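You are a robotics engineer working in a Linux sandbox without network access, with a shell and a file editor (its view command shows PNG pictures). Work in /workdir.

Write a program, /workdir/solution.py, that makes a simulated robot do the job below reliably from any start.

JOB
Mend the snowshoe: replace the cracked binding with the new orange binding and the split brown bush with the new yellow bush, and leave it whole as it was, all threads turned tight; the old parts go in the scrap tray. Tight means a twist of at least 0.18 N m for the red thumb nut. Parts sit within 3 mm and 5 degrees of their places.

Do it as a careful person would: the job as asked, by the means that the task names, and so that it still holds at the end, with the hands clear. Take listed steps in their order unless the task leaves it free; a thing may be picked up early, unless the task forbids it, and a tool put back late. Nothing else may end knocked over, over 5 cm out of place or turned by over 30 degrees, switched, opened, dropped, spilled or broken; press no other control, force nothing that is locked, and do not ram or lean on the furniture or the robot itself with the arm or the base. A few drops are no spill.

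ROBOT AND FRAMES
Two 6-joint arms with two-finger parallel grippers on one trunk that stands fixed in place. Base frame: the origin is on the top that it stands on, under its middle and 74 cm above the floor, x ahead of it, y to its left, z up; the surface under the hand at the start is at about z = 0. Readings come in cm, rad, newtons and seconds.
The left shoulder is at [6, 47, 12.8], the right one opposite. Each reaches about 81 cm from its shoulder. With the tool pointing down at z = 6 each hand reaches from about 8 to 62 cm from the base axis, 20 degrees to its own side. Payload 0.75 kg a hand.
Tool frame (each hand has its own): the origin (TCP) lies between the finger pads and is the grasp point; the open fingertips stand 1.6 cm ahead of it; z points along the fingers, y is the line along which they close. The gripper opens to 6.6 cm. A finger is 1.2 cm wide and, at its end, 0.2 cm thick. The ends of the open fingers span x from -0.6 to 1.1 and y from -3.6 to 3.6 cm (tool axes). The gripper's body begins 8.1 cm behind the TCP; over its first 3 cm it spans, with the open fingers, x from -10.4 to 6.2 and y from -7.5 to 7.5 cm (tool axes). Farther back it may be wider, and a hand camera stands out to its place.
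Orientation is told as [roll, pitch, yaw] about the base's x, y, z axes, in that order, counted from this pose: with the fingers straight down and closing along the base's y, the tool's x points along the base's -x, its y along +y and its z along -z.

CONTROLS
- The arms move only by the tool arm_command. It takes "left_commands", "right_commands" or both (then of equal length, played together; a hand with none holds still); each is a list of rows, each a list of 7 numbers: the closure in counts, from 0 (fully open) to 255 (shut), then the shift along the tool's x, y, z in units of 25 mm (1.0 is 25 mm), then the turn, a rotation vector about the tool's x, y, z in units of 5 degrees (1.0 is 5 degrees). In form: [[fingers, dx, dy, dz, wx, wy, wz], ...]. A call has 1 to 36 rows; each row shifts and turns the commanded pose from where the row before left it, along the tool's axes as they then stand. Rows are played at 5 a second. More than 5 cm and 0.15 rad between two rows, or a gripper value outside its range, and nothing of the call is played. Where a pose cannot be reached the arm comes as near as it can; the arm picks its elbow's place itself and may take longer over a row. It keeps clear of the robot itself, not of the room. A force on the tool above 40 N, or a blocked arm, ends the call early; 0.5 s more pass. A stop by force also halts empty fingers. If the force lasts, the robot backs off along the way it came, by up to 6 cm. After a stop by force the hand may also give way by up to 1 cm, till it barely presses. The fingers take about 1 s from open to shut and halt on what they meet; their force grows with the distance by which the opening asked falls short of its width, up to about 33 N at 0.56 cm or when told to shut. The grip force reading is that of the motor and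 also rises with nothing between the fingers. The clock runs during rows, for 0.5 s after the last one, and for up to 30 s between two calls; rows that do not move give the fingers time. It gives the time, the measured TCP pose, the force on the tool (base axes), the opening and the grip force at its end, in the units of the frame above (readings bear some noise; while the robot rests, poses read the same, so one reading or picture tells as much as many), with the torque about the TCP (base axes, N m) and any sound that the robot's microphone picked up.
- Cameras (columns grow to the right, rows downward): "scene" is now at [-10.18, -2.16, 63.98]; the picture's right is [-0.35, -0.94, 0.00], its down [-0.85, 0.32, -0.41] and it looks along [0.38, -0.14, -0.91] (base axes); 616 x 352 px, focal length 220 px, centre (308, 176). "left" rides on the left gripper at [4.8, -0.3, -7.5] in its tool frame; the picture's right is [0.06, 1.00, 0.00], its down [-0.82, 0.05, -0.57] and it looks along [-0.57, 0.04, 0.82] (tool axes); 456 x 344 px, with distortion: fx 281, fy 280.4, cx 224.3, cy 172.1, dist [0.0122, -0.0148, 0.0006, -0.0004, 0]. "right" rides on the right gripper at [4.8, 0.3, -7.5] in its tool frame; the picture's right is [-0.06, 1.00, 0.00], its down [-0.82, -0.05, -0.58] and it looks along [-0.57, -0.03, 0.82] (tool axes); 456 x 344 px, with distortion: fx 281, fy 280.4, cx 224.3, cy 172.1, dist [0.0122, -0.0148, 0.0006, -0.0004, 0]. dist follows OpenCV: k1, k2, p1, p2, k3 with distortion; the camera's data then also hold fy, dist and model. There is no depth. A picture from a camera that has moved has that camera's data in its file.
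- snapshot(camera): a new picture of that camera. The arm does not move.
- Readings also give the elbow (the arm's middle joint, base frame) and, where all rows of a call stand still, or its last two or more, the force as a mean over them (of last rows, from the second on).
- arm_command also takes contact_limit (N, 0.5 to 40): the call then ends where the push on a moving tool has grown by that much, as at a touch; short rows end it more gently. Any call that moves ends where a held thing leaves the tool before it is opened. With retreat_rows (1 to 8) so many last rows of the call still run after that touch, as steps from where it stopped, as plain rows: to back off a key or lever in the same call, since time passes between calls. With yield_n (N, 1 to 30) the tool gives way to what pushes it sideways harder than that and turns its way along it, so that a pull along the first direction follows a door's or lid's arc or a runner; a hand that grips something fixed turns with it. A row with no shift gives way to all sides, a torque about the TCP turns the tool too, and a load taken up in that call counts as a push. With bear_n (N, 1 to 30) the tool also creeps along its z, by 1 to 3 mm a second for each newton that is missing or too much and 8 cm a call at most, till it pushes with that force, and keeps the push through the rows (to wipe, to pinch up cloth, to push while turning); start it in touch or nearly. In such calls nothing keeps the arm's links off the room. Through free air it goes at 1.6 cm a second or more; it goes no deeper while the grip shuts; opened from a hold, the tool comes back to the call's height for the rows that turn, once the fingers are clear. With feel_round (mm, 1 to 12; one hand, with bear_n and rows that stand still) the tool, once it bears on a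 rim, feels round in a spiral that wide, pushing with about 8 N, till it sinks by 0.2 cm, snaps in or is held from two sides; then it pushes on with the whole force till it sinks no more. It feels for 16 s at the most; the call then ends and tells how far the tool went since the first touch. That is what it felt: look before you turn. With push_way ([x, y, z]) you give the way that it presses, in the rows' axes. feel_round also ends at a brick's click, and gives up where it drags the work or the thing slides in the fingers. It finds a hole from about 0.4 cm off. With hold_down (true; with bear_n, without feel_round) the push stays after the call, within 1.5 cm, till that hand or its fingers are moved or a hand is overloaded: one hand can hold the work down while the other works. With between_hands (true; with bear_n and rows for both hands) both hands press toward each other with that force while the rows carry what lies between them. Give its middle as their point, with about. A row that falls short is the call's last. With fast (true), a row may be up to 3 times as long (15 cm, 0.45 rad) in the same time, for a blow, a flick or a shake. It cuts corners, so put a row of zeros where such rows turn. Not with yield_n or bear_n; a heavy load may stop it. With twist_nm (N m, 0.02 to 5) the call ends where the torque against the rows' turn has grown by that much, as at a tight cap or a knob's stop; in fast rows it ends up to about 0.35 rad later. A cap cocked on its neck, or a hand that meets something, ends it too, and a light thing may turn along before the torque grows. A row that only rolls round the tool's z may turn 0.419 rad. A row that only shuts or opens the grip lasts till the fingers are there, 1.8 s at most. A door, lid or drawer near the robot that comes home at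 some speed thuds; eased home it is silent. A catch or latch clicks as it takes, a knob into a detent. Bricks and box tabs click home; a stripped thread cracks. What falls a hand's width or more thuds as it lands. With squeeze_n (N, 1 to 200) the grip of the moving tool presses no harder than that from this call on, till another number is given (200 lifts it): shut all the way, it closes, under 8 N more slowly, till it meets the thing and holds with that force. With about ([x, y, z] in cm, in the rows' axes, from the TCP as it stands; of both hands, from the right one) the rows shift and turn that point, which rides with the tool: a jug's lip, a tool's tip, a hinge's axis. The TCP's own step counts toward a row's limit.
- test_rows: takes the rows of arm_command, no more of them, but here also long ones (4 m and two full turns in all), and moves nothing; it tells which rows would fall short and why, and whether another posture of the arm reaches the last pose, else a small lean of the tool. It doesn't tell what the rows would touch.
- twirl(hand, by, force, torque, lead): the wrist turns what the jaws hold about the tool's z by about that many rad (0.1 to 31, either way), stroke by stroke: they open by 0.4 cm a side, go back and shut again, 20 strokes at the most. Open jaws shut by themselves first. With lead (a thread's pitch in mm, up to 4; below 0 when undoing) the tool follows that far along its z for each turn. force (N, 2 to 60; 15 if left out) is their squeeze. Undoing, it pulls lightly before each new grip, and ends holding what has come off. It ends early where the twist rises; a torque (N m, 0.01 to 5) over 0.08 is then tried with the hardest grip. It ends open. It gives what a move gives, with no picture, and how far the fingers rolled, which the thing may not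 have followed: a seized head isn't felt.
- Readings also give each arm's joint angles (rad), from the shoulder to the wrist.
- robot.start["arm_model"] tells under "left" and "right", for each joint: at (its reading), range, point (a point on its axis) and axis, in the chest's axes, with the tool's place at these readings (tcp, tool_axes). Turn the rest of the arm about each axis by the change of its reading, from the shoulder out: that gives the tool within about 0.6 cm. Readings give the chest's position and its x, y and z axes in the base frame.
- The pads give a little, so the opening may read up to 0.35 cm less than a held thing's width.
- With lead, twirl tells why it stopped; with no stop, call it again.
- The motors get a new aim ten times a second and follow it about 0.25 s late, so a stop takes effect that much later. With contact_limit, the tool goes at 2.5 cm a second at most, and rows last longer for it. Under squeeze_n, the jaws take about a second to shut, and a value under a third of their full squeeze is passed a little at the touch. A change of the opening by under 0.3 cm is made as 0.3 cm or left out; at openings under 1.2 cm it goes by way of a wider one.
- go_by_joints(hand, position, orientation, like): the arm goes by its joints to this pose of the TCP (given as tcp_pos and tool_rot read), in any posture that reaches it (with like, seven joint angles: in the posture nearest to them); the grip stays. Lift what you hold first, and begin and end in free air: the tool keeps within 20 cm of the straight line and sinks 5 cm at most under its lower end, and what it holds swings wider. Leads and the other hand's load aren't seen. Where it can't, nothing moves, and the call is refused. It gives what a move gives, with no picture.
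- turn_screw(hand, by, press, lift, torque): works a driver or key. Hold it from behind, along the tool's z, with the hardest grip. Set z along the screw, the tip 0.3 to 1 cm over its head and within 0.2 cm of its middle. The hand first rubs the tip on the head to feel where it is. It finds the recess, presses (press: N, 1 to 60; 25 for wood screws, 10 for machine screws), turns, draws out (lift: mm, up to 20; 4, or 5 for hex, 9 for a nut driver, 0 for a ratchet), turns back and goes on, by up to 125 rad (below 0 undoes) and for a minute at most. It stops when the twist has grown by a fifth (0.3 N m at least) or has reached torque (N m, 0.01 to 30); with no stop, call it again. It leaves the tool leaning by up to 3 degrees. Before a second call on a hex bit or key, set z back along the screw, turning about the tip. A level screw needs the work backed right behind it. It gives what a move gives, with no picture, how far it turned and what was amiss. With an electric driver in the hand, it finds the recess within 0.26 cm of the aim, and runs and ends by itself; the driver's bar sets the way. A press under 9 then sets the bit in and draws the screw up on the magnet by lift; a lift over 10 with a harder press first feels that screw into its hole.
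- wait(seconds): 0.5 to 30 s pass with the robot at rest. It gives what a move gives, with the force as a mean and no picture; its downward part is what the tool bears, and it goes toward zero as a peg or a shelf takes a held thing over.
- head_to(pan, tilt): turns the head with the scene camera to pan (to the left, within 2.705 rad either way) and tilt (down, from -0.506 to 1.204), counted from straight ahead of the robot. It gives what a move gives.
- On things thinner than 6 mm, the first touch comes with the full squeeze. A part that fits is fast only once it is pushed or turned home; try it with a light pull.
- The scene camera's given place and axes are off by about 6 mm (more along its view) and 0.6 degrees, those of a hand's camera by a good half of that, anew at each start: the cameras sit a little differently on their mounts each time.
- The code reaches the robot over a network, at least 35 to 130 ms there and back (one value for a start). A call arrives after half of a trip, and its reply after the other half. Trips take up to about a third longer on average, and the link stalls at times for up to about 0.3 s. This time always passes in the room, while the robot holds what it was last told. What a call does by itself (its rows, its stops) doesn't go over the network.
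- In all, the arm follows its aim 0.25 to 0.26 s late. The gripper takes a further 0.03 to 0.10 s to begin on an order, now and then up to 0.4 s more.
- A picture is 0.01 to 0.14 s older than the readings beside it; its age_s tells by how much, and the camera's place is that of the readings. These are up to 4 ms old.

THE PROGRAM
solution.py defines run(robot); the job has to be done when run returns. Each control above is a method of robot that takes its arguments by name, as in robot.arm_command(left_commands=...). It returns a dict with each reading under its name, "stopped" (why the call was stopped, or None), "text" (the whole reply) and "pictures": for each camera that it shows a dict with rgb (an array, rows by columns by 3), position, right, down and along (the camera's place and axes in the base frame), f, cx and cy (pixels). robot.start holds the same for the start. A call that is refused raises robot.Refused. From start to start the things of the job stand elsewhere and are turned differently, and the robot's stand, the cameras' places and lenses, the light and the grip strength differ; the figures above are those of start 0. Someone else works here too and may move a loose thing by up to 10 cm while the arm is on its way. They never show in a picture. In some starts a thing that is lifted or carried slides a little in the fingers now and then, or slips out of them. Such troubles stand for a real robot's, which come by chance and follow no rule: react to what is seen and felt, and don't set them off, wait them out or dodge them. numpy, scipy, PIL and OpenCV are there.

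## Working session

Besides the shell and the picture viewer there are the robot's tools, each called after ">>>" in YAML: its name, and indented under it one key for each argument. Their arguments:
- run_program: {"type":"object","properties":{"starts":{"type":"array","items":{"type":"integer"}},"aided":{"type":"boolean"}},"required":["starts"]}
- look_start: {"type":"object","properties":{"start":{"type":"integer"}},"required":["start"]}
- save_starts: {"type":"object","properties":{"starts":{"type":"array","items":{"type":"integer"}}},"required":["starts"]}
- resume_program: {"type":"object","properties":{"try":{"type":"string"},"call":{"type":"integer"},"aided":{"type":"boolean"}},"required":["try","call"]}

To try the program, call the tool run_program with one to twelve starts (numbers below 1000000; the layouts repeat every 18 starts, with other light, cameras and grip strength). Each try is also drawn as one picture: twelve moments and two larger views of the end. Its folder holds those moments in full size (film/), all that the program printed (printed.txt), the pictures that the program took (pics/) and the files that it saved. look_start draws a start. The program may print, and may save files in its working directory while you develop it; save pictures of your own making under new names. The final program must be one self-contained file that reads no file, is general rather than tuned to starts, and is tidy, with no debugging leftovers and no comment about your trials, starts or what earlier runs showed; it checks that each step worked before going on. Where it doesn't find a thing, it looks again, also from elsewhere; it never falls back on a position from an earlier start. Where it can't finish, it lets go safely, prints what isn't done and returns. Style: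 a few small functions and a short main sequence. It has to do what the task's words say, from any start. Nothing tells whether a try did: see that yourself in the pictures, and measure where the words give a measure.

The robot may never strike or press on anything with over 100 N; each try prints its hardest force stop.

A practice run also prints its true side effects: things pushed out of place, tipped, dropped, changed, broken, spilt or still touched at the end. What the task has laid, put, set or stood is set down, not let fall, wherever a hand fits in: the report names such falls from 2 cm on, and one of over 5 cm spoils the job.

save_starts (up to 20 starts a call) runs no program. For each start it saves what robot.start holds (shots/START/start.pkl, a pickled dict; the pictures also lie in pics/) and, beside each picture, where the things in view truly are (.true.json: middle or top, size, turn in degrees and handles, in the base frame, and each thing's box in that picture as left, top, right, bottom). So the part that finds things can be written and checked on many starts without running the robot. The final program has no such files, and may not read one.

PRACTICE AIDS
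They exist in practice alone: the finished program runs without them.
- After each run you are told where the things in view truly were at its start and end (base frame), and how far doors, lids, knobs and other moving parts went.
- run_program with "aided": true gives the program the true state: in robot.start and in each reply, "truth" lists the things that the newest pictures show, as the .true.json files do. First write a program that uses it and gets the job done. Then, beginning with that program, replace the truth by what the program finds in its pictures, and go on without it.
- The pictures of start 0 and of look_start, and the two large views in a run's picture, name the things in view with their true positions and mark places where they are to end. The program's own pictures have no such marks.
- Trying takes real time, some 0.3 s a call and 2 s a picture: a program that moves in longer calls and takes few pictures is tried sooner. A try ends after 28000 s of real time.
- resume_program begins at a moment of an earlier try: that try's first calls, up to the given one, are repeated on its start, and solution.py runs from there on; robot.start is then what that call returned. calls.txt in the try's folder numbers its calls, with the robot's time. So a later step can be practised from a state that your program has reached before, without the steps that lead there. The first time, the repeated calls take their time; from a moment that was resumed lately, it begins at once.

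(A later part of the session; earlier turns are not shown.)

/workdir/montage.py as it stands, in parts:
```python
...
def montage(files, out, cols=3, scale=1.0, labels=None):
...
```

```bash
cd /workdir && ls && cat dev.py && cat solution.py
```

```text
__pycache__
a1.py
a2.py
a3.py
a4.py
a5.py
an.py
dev.py
last.sh
montage.py
pics
runs
shots
solution.py
start0
v
views.pkl
views2.pkl
import numpy as np, pickle, time
from scipy.spatial.transform import Rotation as Rot
R0=np.diag([-1.,1,-1])
def rmat(rpy): return Rot.from_euler('xyz',rpy).as_matrix()@R0
def rpy(R): return Rot.from_matrix(R@R0).as_euler('xyz')
def rv2m(v): return Rot.from_rotvec(v).as_matrix()
def m2rv(R): return Rot.from_matrix(R).as_rotvec()
J=[0,1,3,4,5,6]
class Kin:
    def __init__(s,start,h):
        m=start['arm_model'][h]
        s.at=np.array(m['at'])[J]; s.pt=np.array(m['point'])[J]+[0,0,12.8]
        s.ax=np.array(m['axis'])[J]; s.ax/=np.linalg.norm(s.ax,axis=1)[:,None]
        s.tcp=np.array(m['tcp'])+[0,0,12.8]; s.R=Rot.from_matrix(np.array(m['tool_axes']).T).as_matrix()
    def fk(s,q,jac=False):
        R=np.eye(3);t=np.zeros(3);A=[];P=[]
        for i in range(6):
            A.append(R@s.ax[i]);P.append(R@s.pt[i]+t)
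            Ri=rv2m(s.ax[i]*(q[i]-s.at[i]))
            t=t+R@(s.pt[i]-Ri@s.pt[i]);R=R@Ri
        p=R@s.tcp+t
        if jac:
            A=np.array(A);P=np.array(P)
            return p,R@s.R,np.vstack([np.cross(A,p-P).T,A.T])
        return p,R@s.R
    def ik(s,p,R,q):
        q=np.array(q,float)
        for _ in range(50):
            p0,Ra,Jm=s.fk(q,True)
            e=np.r_[p-p0,20*m2rv(R@Ra.T)]
            if np.linalg.norm(e)<1e-4:break
            Jm[3:]*=20
            d=np.linalg.solve(Jm.T@Jm+0.01*np.eye(6),Jm.T@e)
            q+=d*min(1,0.3/np.abs(d).max())
        return q
class Log:
    def __init__(s,robot):
        s.r=robot;s.start=robot.start;s.Refused=robot.Refused;s.log=[('start',{},robot.start)]
    def __getattr__(s,n):
        def f(**k):
            r=getattr(s.r,n)(**k); s.log.append((n,k,r)); return r
        return f
    def save(s): pickle.dump(s.log,open('log.pkl','wb'))
class Arm:
    def __init__(s,robot,h):
        s.r=robot;s.h=h;s.k=Kin(robot.start,h);s.grip=0;s.take(robot.start);s.cp,s.cR=s.p.copy(),s.R.copy();s.qc=s.q.copy()
    def take(s,r):
        h=s.h;s.last=r
        s.p=np.array(r[h+'_tcp_pos'],float);s.R=rmat(r[h+'_tool_rot']);s.qr=np.array(r[h+'_joint angles'])[J]
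        s.q=s.k.ik(s.p,s.R,s.qr);s.F=np.array(r.get(h+'_mean force',r[h+'_contact_force']));s.T=np.array(r[h+'_ft_torque']);s.gap=r[h+'_finger_gap']
        return r
    def path(s,poses,hold=2,step=3.0,**kw):
        rows=[];p0,Ra=s.cp,s.cR
        for p,R in poses:
            rv=m2rv(Ra.T@R)
            n=int(max(1,np.ceil(np.linalg.norm(p-p0)/step),np.ceil(np.linalg.norm(rv)/0.14)))
            for i in range(n):
                rows.append([s.grip,*(Ra.T@(p-p0)/n/2.5),*(np.degrees(rv/n)/5)])
                Ra=Ra@rv2m(rv/n)
            p0=p
        rows+=[[s.grip,0,0,0,0,0,0]]*hold
        while rows:
            r=s.r.arm_command(**{s.h+'_commands':[list(map(float,x)) for x in rows[:36]]},**kw);rows=rows[36:]
        s.cp,s.cR=np.array(p0,float),Ra;s.qc=s.k.ik(s.cp,s.cR,s.qc)
        return s.take(r)
    def go(s,p,R,**kw): return s.path([(np.array(p,float),R)],**kw)
    def goq(s,q,**kw): return s.path([s.k.fk(q)],**kw)
    def snap(s): return s.r.snapshot(camera=s.h)
def things(tr): return tr if isinstance(tr,list) else tr['things']
class CArm(Arm):
    def __init__(s,robot,h,d):
        s.d=np.array(d)*1e-3;super().__init__(robot,h)
    def true(s): return s.k.fk(s.q+s.d)
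    def qfor(s,p,R): return s.k.ik(np.array(p,float),R,s.q+s.d)-s.d
    def to(s,p,R,bias=0,**kw): return s.goq(s.qfor(p,R)+bias,**kw)
    def resync(s): s.cp,s.cR,s.qc=s.p.copy(),s.R.copy(),s.q.copy()
    def fine(s,p,R,n=5,tol=.08):
        qd=s.qfor(p,R)
        for i in range(n):
            if np.linalg.norm((s.true()[0]-p)*[1,1,.5])<tol:break
            s.goq(s.qc+(qd-s.q),hold=1);s.show('  fine',p)
    def show(s,tag,p=None):
        t,R=s.true();r=s.last
        print(f"{tag} t={r['time_s']} p={np.round(t,2)} tilt={np.round(np.degrees(R[:2,2]),1)} q5={s.q[5]:.2f} e={np.round(1000*(s.qc-s.q))} F={np.round(s.F,1)} T={s.T} gap={s.gap} ff={r[s.h+'_finger_force']} stop={r['stopped']}", '' if p is None else f'err={np.round(10*(t-p),1)}')
        known=('time_s','left_','right_','chest','head','left joints','right joints')
        for l in r['text'].split('\n'):
            if not l.startswith(known):print('      |',l)
    def tr(s,*names):
        r=s.snap()
        for t in things(r['truth']):
            if 'centre' in t and any(n in t['name'] for n in names):print('      T',t['name'],t['centre'],t['yaw'],t['tilt'])
    def roll(s,by,rise=0,step=.3,hold=1,**kw):
        n=int(np.ceil(abs(by)/step))
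        rows=[[s.grip,0,0,-rise/n/2.5,0,0,float(np.degrees(by/n)/5)]]*n+[[s.grip,0,0,0,0,0,0]]*hold
        r=s.r.arm_command(**{s.h+'_commands':rows},**kw)
        s.cp=s.cp-s.cR[:,2]*rise;s.cR=s.cR@rv2m([0,0,by]);q=s.qc.copy();q[5]+=by;s.qc=s.k.ik(s.cp,s.cR,q)
        s.take(r)
        if r['stopped']:s.resync()
    def jaw(s,g,n=1,**kw): s.grip=g;s.path([],hold=n,**kw)
    def level(s,p,R,n=6,tol=.07):
        # lateral + tilt with the shoulder left where it is
        for i in range(n):
            t,Rt,Jm=s.k.fk(s.q+s.d,True)
            e=np.r_[(p-t)[:2],m2rv(R@Rt.T)]
            if np.linalg.norm(e[:2])<tol and np.linalg.norm(e[2:4])<.012:break
            dq=np.zeros(6);dq[[0,2,3,4,5]]=np.linalg.solve(Jm[[0,1,3,4,5]][:,[0,2,3,4,5]],e)
            s.goq(s.qc+dq,hold=1);s.show('  lev',p)
    def shoulder(s,dz,**kw):
        Jm=s.k.fk(s.q+s.d,True)[2];s.goq(s.qc+np.eye(6)[1]*dz/Jm[2,1],hold=1,**kw)
    def vert(s,p,R,e1):
        q=s.qfor(p,R);c=s.qc+q-s.q;c[1]=q[1]+e1;s.goq(c,step=.7)
def resumed(robot,run):
    st=pickle.load(open(f'/workdir/runs/{run}/log.pkl','rb'))
    print('resume keys',[k for k in robot.start if not k.startswith(('left','right'))])
    s=dict([r for n,k,r in st if 'time_s' in r][-1]);s['arm_model']=st[0][2]['arm_model'];s.update(robot.start);robot.start=s
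import sys; sys.path.insert(0,'/workdir')
from dev import *
np.set_printoptions(precision=2,suppress=True,linewidth=200)
def run(robot):
    robot=Log(robot);resumed(robot,'008_start4')
    a=CArm(robot,'right',[36,7,-19,-77,2,-56]);a.grip=255
    a.qc=a.q+np.array([1,-36,-1,9,-3,-12])*1e-3;a.cp,a.cR=a.k.fk(a.qc)
    R=rmat([0,0,1.1])@rv2m([0,0,2.9-.085]);S=np.array([26.4,-4.6,0])
    a.roll(-5.8,step=.41);R=R@rv2m([0,0,-5.8])
    a.vert(S+[0,0,6.6],R,.008);a.level(S+[0,0,6.6],R);a.tr('nut')
    for i in range(5):a.shoulder(-.3);a.show('down')
    a.tr('nut')
    for i in range(9):
        a.roll(2.9-a.q[5],step=.41,twist_nm=.12);a.show('stroke');a.tr('nut')
        if a.last['stopped']:break
        a.jaw(110);a.roll(-2.9-a.q[5],step=.41);a.jaw(255)
    if a.q[5]>1.5: a.jaw(110);a.roll(-a.q[5],step=.41);a.jaw(255)
    for i in range(24):
        a.roll(.04,hold=3);a.show('small')
        if i%4==3:a.tr('nut')
    robot.save()
```

```bash
cd /workdir && cat an.py a4.py a5.py montage.py last.sh; ls runs; nproc; free -g
```

```text
import pickle, numpy as np, cv2
from dev import *
from scipy.optimize import least_squares
np.set_printoptions(precision=2,suppress=True,linewidth=200,sign=' ')
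def load(run):
    log=pickle.load(open(f'runs/{run}/log.pkl','rb'));st=log[0][2];K={h:Kin(st,h) for h in ('left','right')}
    V=[];last=st;prev=st
    for n,k,r in log[1:]:
        if n=='snapshot':
            h=k['camera'];c=r['pictures'][h]
            v=dict(h=h,cam=c,truth=r.get('truth'),r=last)
            if h!='scene':
                p=np.array(last[h+'_tcp_pos']);R=rmat(last[h+'_tool_rot']);v.update(p=p,R=R,q=K[h].ik(p,R,np.array(last[h+'_joint angles'])[J]),gap=last[h+'_finger_gap'])
                v['dq']=v['q']-np.array(prev[h+'_joint angles'])[J]
            V.append(v)
        elif 'time_s' in r: prev,last=last,r
    return st,K,V
def camT(c): return Rot.from_matrix(np.array([c['right'],c['down'],c['along']]).T).as_matrix(),np.array(c['position'])
def proj(c,X):
    x=X[...,:2]/X[...,2:];r2=(x**2).sum(-1,keepdims=True);k1,k2,p1,p2,_=c.get('dist',np.zeros(5))
    a,b=x[...,:1],x[...,1:]
    d=x*(1+k1*r2+k2*r2**2)+np.concatenate([2*p1*a*b+p2*(r2+2*a*a),p1*(r2+2*b*b)+2*p2*a*b],-1)
    return d*[c['f'],c.get('fy',c['f'])]+[c['cx'],c['cy']]
def things(tr): return tr if isinstance(tr,list) else tr['things']
def nut_holes(rgb):
    f=cv2.GaussianBlur(rgb.astype(np.float32),(0,0),.7);r,g,b=f[...,0],f[...,1],f[...,2]
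    m=((r>1.5*g)&(r>1.4*b)&(r>50)&(g<b+0.12*r)).astype(np.uint8)
    cs,_=cv2.findContours(m,cv2.RETR_EXTERNAL,cv2.CHAIN_APPROX_NONE);out=[]
    for c in cs:
        if cv2.contourArea(c)<200:continue
        full=np.zeros_like(m);cv2.fillPoly(full,[cv2.convexHull(c)],1)
        d=cv2.distanceTransform(full,cv2.DIST_L2,3)
        red=r-g;top=np.percentile(red[full>0],70)
        hole=((red<.6*top)&(d>.35*d.max())).astype(np.uint8)
        n,lab,stt,cen=cv2.connectedComponentsWithStats(hole)
        best=[i for i in range(1,n) if stt[i,4]>8 and d[lab==i].min()>.35*d.max()+1]
        if len(best)==1: out.append(cen[best[0]])
    return out
from an import *
from scipy import ndimage as ni
from montage import montage
import scipy.sparse as sp
V=pickle.load(open('views.pkl','rb'))
for run in set(v['run'] for v in V):
  for h in ('left','right'):
    vs=[v for v in V if v['run']==run and v['h']==h]
    s=np.percentile(np.array([v['cam']['rgb'].max(2) for v in vs]),85,axis=0)
    m=cv2.dilate((s<110).astype(np.uint8),np.ones((7,7)))
    for v in vs:v['mask']=m
G=np.array([[2.5,26,.6],[5.9,21.5,.6],[8.7,10.5,.6],[8.8,-1.5,.6],[7.8,-8.5,.6],[5.5,-14,2.5],[2,-17.3,4.5]]);rad=.7
def ring(G): 
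    P=np.r_[G,G[::-1]*[-1,1,1]];return P,np.roll(P,-1,0)
A,B=ring(G);SEG=[];FR=[]
for i in range(14):
    L=np.linalg.norm(A[i]-B[i]);n=int((L-1.6)/.5)
    for f in np.linspace(.8/L,1-.8/L,n):
        for sg in(1,-1):SEG.append((i,sg));FR.append(f)
SEG=np.array(SEG);FR=np.array(FR)
def sil(G,rad,pc,idx=slice(None)):
    A,B=ring(G);a,b=A[SEG[idx,0]],B[SEG[idx,0]];s=a+(b-a)*FR[idx,None]
    n=np.cross(b-a,s-pc);n*=SEG[idx,1:]/np.linalg.norm(n,axis=1)[:,None]
    return s+n*rad,n,b-a,s
def measure(v,reach):
    X,n,t,s=sil(G,rad,v['pc']);c=v['cam']
    P=lambda X:proj(c,(X-v['pc'])@v['Rc'])
    Xc=(X-v['pc'])@v['Rc'];u=P(X);tt=P(X+.01*t)-u;nn=tt[:,::-1]*[1,-1];nn/=np.linalg.norm(nn,axis=1)[:,None];nn*=np.sign(((P(X+.1*n)-u)*nn).sum(1))[:,None]
    ok=(Xc[:,2]>3)&(np.abs(Xc[:,:2]/Xc[:,2:]).max(1)<1)
    f=c['rgb'].astype(np.float32);bl=ni.gaussian_filter(f[...,2]-f[...,0],.6)
    d=np.arange(-reach-3,reach+3.1,.5);pts=u[:,None]+nn[:,None]*d[None,:,None]
    S=lambda im,o,cv:ni.map_coordinates(im,[pts[...,1],pts[...,0]],order=o,cval=cv)
    pr=S(bl,1,0);ok&=S(v['mask'],0,1).max(1)==0
    # inner value 2.5 px inside, outer value 2.5 px outside
    k=5;inn=pr[:,:-2*k];out=pr[:,2*k:];sc=(inn-out)*(inn>15)*(out<-25)
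    j=sc.argmax(1);r=np.arange(len(j));ok&=sc[r,j]>35
    win=pr[r[:,None],j[:,None]+np.arange(2*k+1)]
    fr=np.clip((win-win[:,-1:])/(win[:,:1]-win[:,-1:]+1e-6),0,1)
    e=d[j]+(fr.sum(1)-.5)*.5
    i=np.nonzero(ok)[0]
    ctr=s*[1,0,0]+np.c_[0*FR,np.clip(s[:,1],-8,18),s[:,2]]
    v['m']=(i,(u+nn*e[:,None])[i],nn[i]);v['cls']=(((s-ctr)*n).sum(1)>0)[i]*1+2*(n[:,2]>0)[i];v['nz']=n[i,2];v['bg']=win[i,-1]
def resid(v,G,rad,x=np.zeros(6)):
    i,u,nn=v['m'];pc=v['pc']+x[3:];Rc=rv2m(x[:3]/20)@v['Rc']
    X=sil(G,rad,pc,i)[0]
    return ((proj(v['cam'],(X-pc)@Rc)-u)*nn).sum(1)
if __name__=='__main__':
  for v in V: v['Rc0'],v['pc0']=v['Rc'],v['pc'];v['holes']=[]
  nuts=np.array([[5.8,0,5.2],[-5.8,0,5.2]])
  for v in V:
    uv=proj(v['cam'],(nuts-v['pc'])@v['Rc'])
    for u in nut_holes(v['cam']['rgb']):
        i=np.argmin(np.linalg.norm(uv-u,axis=1))
        if np.linalg.norm(uv[i]-u)<4:v['holes'].append((nuts[i],u))
  def full(v,g,x):
    r=resid(v,g[:21].reshape(7,3),g[21],x);pc=v['pc']+x[3:];Rc=rv2m(x[:3]/20)@v['Rc']
    return np.concatenate([r]+[3*(proj(v['cam'],(X-pc)@Rc)-u) for X,u in v['holes']]+[(pc-v['pc0'])/.15,m2rv(Rc@v['Rc0'].T)/.006])
  for it,reach in enumerate([14,10,7,5,4,3,3,3,3,3,3,3]):
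    g=np.r_[G.ravel(),rad];H=np.eye(22)*1;b=np.zeros(22);keep=[]
    for v in V:
        measure(v,reach);r=full(v,g,np.zeros(6));w=1/(1+(r/(reach/5))**2);w[-6:]=1
        Jg=np.array([(full(v,g+1e-4*e,np.zeros(6))-r)/1e-4 for e in np.eye(22)]).T;Jx=np.array([(full(v,g,1e-4*e)-r)/1e-4 for e in np.eye(6)]).T
        Hx=np.linalg.inv(Jx.T*w@Jx);C=Jg.T*w@Jx;bx=Jx.T*w@r
        H+=Jg.T*w@Jg-C@Hx@C.T;b+=Jg.T*w@r-C@Hx@bx;keep.append((Hx,C,bx))
    dg=-np.linalg.solve(H,b);g+=dg;G=g[:21].reshape(7,3);rad=g[21]
    for v,(Hx,C,bx) in zip(V,keep):
        x=-Hx@(bx+C.T@dg);v['pc']=v['pc']+x[3:];v['Rc']=rv2m(x[:3]/20)@v['Rc']
    r=np.concatenate([resid(v,G,rad) for v in V]);print(it,len(r),np.median(np.abs(r)),rad)
  print(G)
  pickle.dump((V,G,rad),open('views2.pkl','wb'))
from an import *
import a4,sys
from a4 import resid
V,G,rad=pickle.load(open('views2.pkl','rb'))
runs=['005_start4','005_start22','005_start7'];KK={};C0={}
for r in runs:
    st,K,_=load(r);KK[r]=K;C0[r]=np.array([t['centre'] for t in things(st['truth']) if t['name']=='red thumb nut']).mean(0)*[1,1,0]
# per view information
def full(v,x):
    r=resid(v,G,rad,x);pc=v['pc']+x[3:];Rc=rv2m(x[:3]/20)@v['Rc']
    return np.concatenate([r]+[3*(proj(v['cam'],(X-pc)@Rc)-u) for X,u in v['holes']])
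for v in V:
    r=full(v,np.zeros(6));w=1/(1+(r/.5)**2);Jx=np.array([(full(v,1e-4*e)-r)/1e-4 for e in np.eye(6)]).T
    H=Jx.T*w@Jx/1.0+np.eye(6)*1e-3;v['x0']=-np.linalg.solve(H+np.eye(6),Jx.T*w@r)
    v['cov']=np.linalg.inv(H);v['W']=np.linalg.cholesky(np.linalg.inv(v['cov']+np.eye(6)*.02**2)).T
    k=KK[v['run']][v['h']];_,_,Jm=k.fk(v['q'],True)
    # crude gravity torque: masses at the forearm middle, wrist and tool
    v['Jz']=Jm[2]/40
def campose(v,x,mode):
    k=KK[v['run']][v['h']];q=v['q']+x[:6]
    if 'g' in mode:q=q+x[12:18]*v['Jz']
    if 'b' in mode:q=q+x[18:24]*np.sign(v['dq'])
    p,R=k.fk(q);p=p+R@x[9:12]*20;R=R@rv2m(x[6:9])
    return R@v['Rtc'],p+R@v['ptc']
for run in runs:
  vs=[v for v in V if v['run']==run]
  for mode in ['','s','sg','sgb']:
    def res(x,raw=False):
        out=[];Rs=rv2m(x[48:51]*([1,1,1] if 's' in mode else [0,0,1]));ps=C0[run]+x[51:54]*20*([0,0,0])
        for v in vs:
            Rc,pc=campose(v,x[:24] if v['h']=='right' else x[24:48],mode);Rc=Rs.T@Rc;pc=Rs.T@(pc-ps)
            d=np.r_[20*m2rv(Rc@v['Rc'].T),pc-v['pc']]-v['x0'];out.append(d if raw else v['W']@d)
        return np.array(out) if raw else np.r_[np.ravel(out),x*10]
    s=least_squares(res,np.zeros(54),loss='soft_l1');x=s.x
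    print(run,mode,'cost %.0f'%s.cost,'shoe',(x[48:54]*1000).round(1), 'mad',np.median(np.abs(res(x,True)),0)*10)
    for o in(0,24):print('      ',np.round(x[o:o+24]*1000).astype(int).reshape(4,6).tolist())
import sys, cv2, numpy as np
def montage(files, out, cols=3, scale=1.0, labels=None):
    ims=[cv2.imread(f) if isinstance(f,str) else f for f in files]
    ims=[cv2.resize(i,None,fx=scale,fy=scale,interpolation=cv2.INTER_CUBIC) for i in ims]
    h=max(i.shape[0] for i in ims); w=max(i.shape[1] for i in ims)
    rows=(len(ims)+cols-1)//cols
    M=np.zeros((rows*h,cols*w,3),np.uint8)
    for k,i in enumerate(ims):
        i=i.copy()
        lab = labels[k] if labels else (files[k][-28:] if isinstance(files[k],str) else str(k))
        cv2.putText(i,lab,(3,12),cv2.FONT_HERSHEY_SIMPLEX,0.4,(0,255,0),1)
        M[(k//cols)*h:(k//cols)*h+i.shape[0],(k%cols)*w:(k%cols)*w+i.shape[1]]=i
    cv2.imwrite(out,M)
if __name__=="__main__":
    montage(sys.argv[4:],sys.argv[1],int(sys.argv[2]),float(sys.argv[3]))
#!/bin/bash
d=$(ls -d runs/* | tail -1); echo $d
python3 - $d "$@" <<'P'
import sys,glob,cv2
from montage import montage
fs=[f for f in sorted(glob.glob(sys.argv[1]+'/pics/*.png')) if '/000_' not in f]
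if len(sys.argv)>2: fs=eval('fs['+sys.argv[2]+']')
ims=[cv2.imread(f) if 'scene' in f else cv2.rotate(cv2.imread(f),cv2.ROTATE_180) for f in fs]
montage(ims,'v/a.png',4 if len(ims)>6 else 3,1,[f[-14:] for f in fs])
P
002_start0
003_start0
004_start0
005_start22
005_start4
005_start7
006_start4
007_start4
008_start4
009_start4
2
               total        used        free      shared  buff/cache   available
Mem:               3           0           3           0           0           3
Swap:              0           0           0
```

```bash
cd /workdir && ls start0/pics shots/0 shots/0/pics runs/003_start0/pics; cat shots/0/pics/*scene.true.json | head -c 5000
```

```text
runs/003_start0/pics:
000_left.json
000_left.png
000_right.json
000_right.png
000_scene.json
000_scene.png
004_right.json
004_right.png
006_right.json
006_right.png
008_right.json
008_right.png
011_right.json
011_right.png
013_right.json
013_right.png
015_right.json
015_right.png
018_right.json
018_right.png
020_right.json
020_right.png
022_right.json
022_right.png
024_right.json
024_right.png
027_right.json
027_right.png
029_right.json
029_right.png
031_right.json
031_right.png
034_right.json
034_right.png
036_right.json
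036_right.png
038_right.json
038_right.png
041_right.json
041_right.png
043_right.json
043_right.png
045_right.json
045_right.png
048_right.json
048_right.png

shots/0:
pics
start.pkl

shots/0/pics:
000_left.json
000_left.png
000_left.true.json
000_right.json
000_right.png
000_right.true.json
000_scene.json
000_scene.png
000_scene.true.json

start0/pics:
000_left.json
000_left.png
000_right.json
000_right.png
000_scene.json
000_scene.png
{"time_s": 0.0, "things": [{"name": "orange binding", "centre": [28.1, -45.4, 2.7], "size": [20.0, 14.2, 5.4], "yaw": -144.0, "tilt": 0, "foot_top_z": [0.0, 5.4], "handles": [[29.5, -44.4, 5.0]], "box": [356, 97, 414, 139]}, {"name": "yellow bush", "centre": [42.8, -9.5, 3.1], "size": [2.2, 2.2, 1.2], "yaw": -90.0, "tilt": 0, "foot_top_z": [2.5, 3.7]}, {"name": "new yellow bush", "centre": [20.3, -21.4, 0.6], "size": [2.2, 2.2, 1.2], "yaw": -33.0, "tilt": 0, "foot_top_z": [0.0, 1.2], "box": [326, 154, 333, 161]}, {"name": "red thumb nut", "centre": [42.8, -9.5, 4.4], "size": [2.6, 2.6, 1.5], "yaw": -90.0, "tilt": 0, "foot_top_z": [3.7, 5.2], "box": [268, 103, 276, 112]}, {"name": "red thumb nut", "centre": [31.2, -9.5, 4.4], "size": [2.6, 2.6, 1.5], "yaw": -90.0, "tilt": 0, "foot_top_z": [3.7, 5.2], "box": [278, 130, 287, 139]}, {"name": "cracked binding", "centre": [37.0, -6.0, 4.7], "size": [20.0, 14.2, 5.4], "yaw": -90.0, "tilt": 0, "foot_top_z": [2.0, 7.4], "handles": [[37.0, -4.3, 7.0]], "box": [235, 109, 298, 144]}, {"name": "split brown bush", "centre": [31.2, -9.5, 3.1], "size": [2.2, 2.2, 1.2], "yaw": -90.0, "tilt": 0, "foot_top_z": [2.5, 3.7]}, {"name": "scrap tray", "top": [46.1, 32.9, 0.4], "size": [18.4, 26.4], "yaw": -98.0}, {"name": "blue snowshoe", "centre": [37.0, -4.9, 2.5], "size": [45.4, 19.6, 5.9], "yaw": -90.0, "tilt":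 0, "foot_top_z": [-0.4, 5.5], "box": [198, 99, 329, 164]}, {"name": "scrap tray", "centre": [46.1, 32.9, 1.8], "size": [19.0, 27.0, 3.5], "yaw": -98.0, "tilt": 0, "foot_top_z": [0.0, 3.5], "box": [102, 104, 177, 187]}, {"name": "snowshoe leaflet", "centre": [63.0, -14.6, 13.3], "size": [42.0, 19.3, 26.5], "yaw": -76.0, "tilt": 0, "foot_top_z": [0.0, 26.5], "box": [178, 0, 328, 114]}]}
```

View /workdir/start0/pics/000_scene.png

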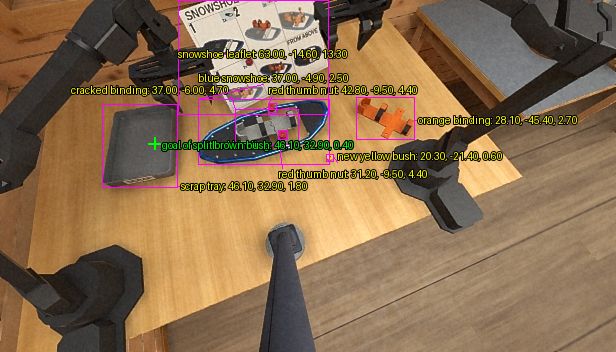

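```bash
cd /workdir && python3 - <<'P'
import glob,cv2
from montage import montage
fs=sorted(glob.glob('runs/003_start0/pics/0*_right.png'))[1:]
ims=[cv2.rotate(cv2.imread(f),cv2.ROTATE_180) for f in fs]
montage(ims[:12],'v/a.png',4,1,[f[-14:] for f in fs[:12]])
montage(ims[12:],'v/b.png',4,1,[f[-14:] for f in fs[12:]])
P
```

```text
(no output)
```

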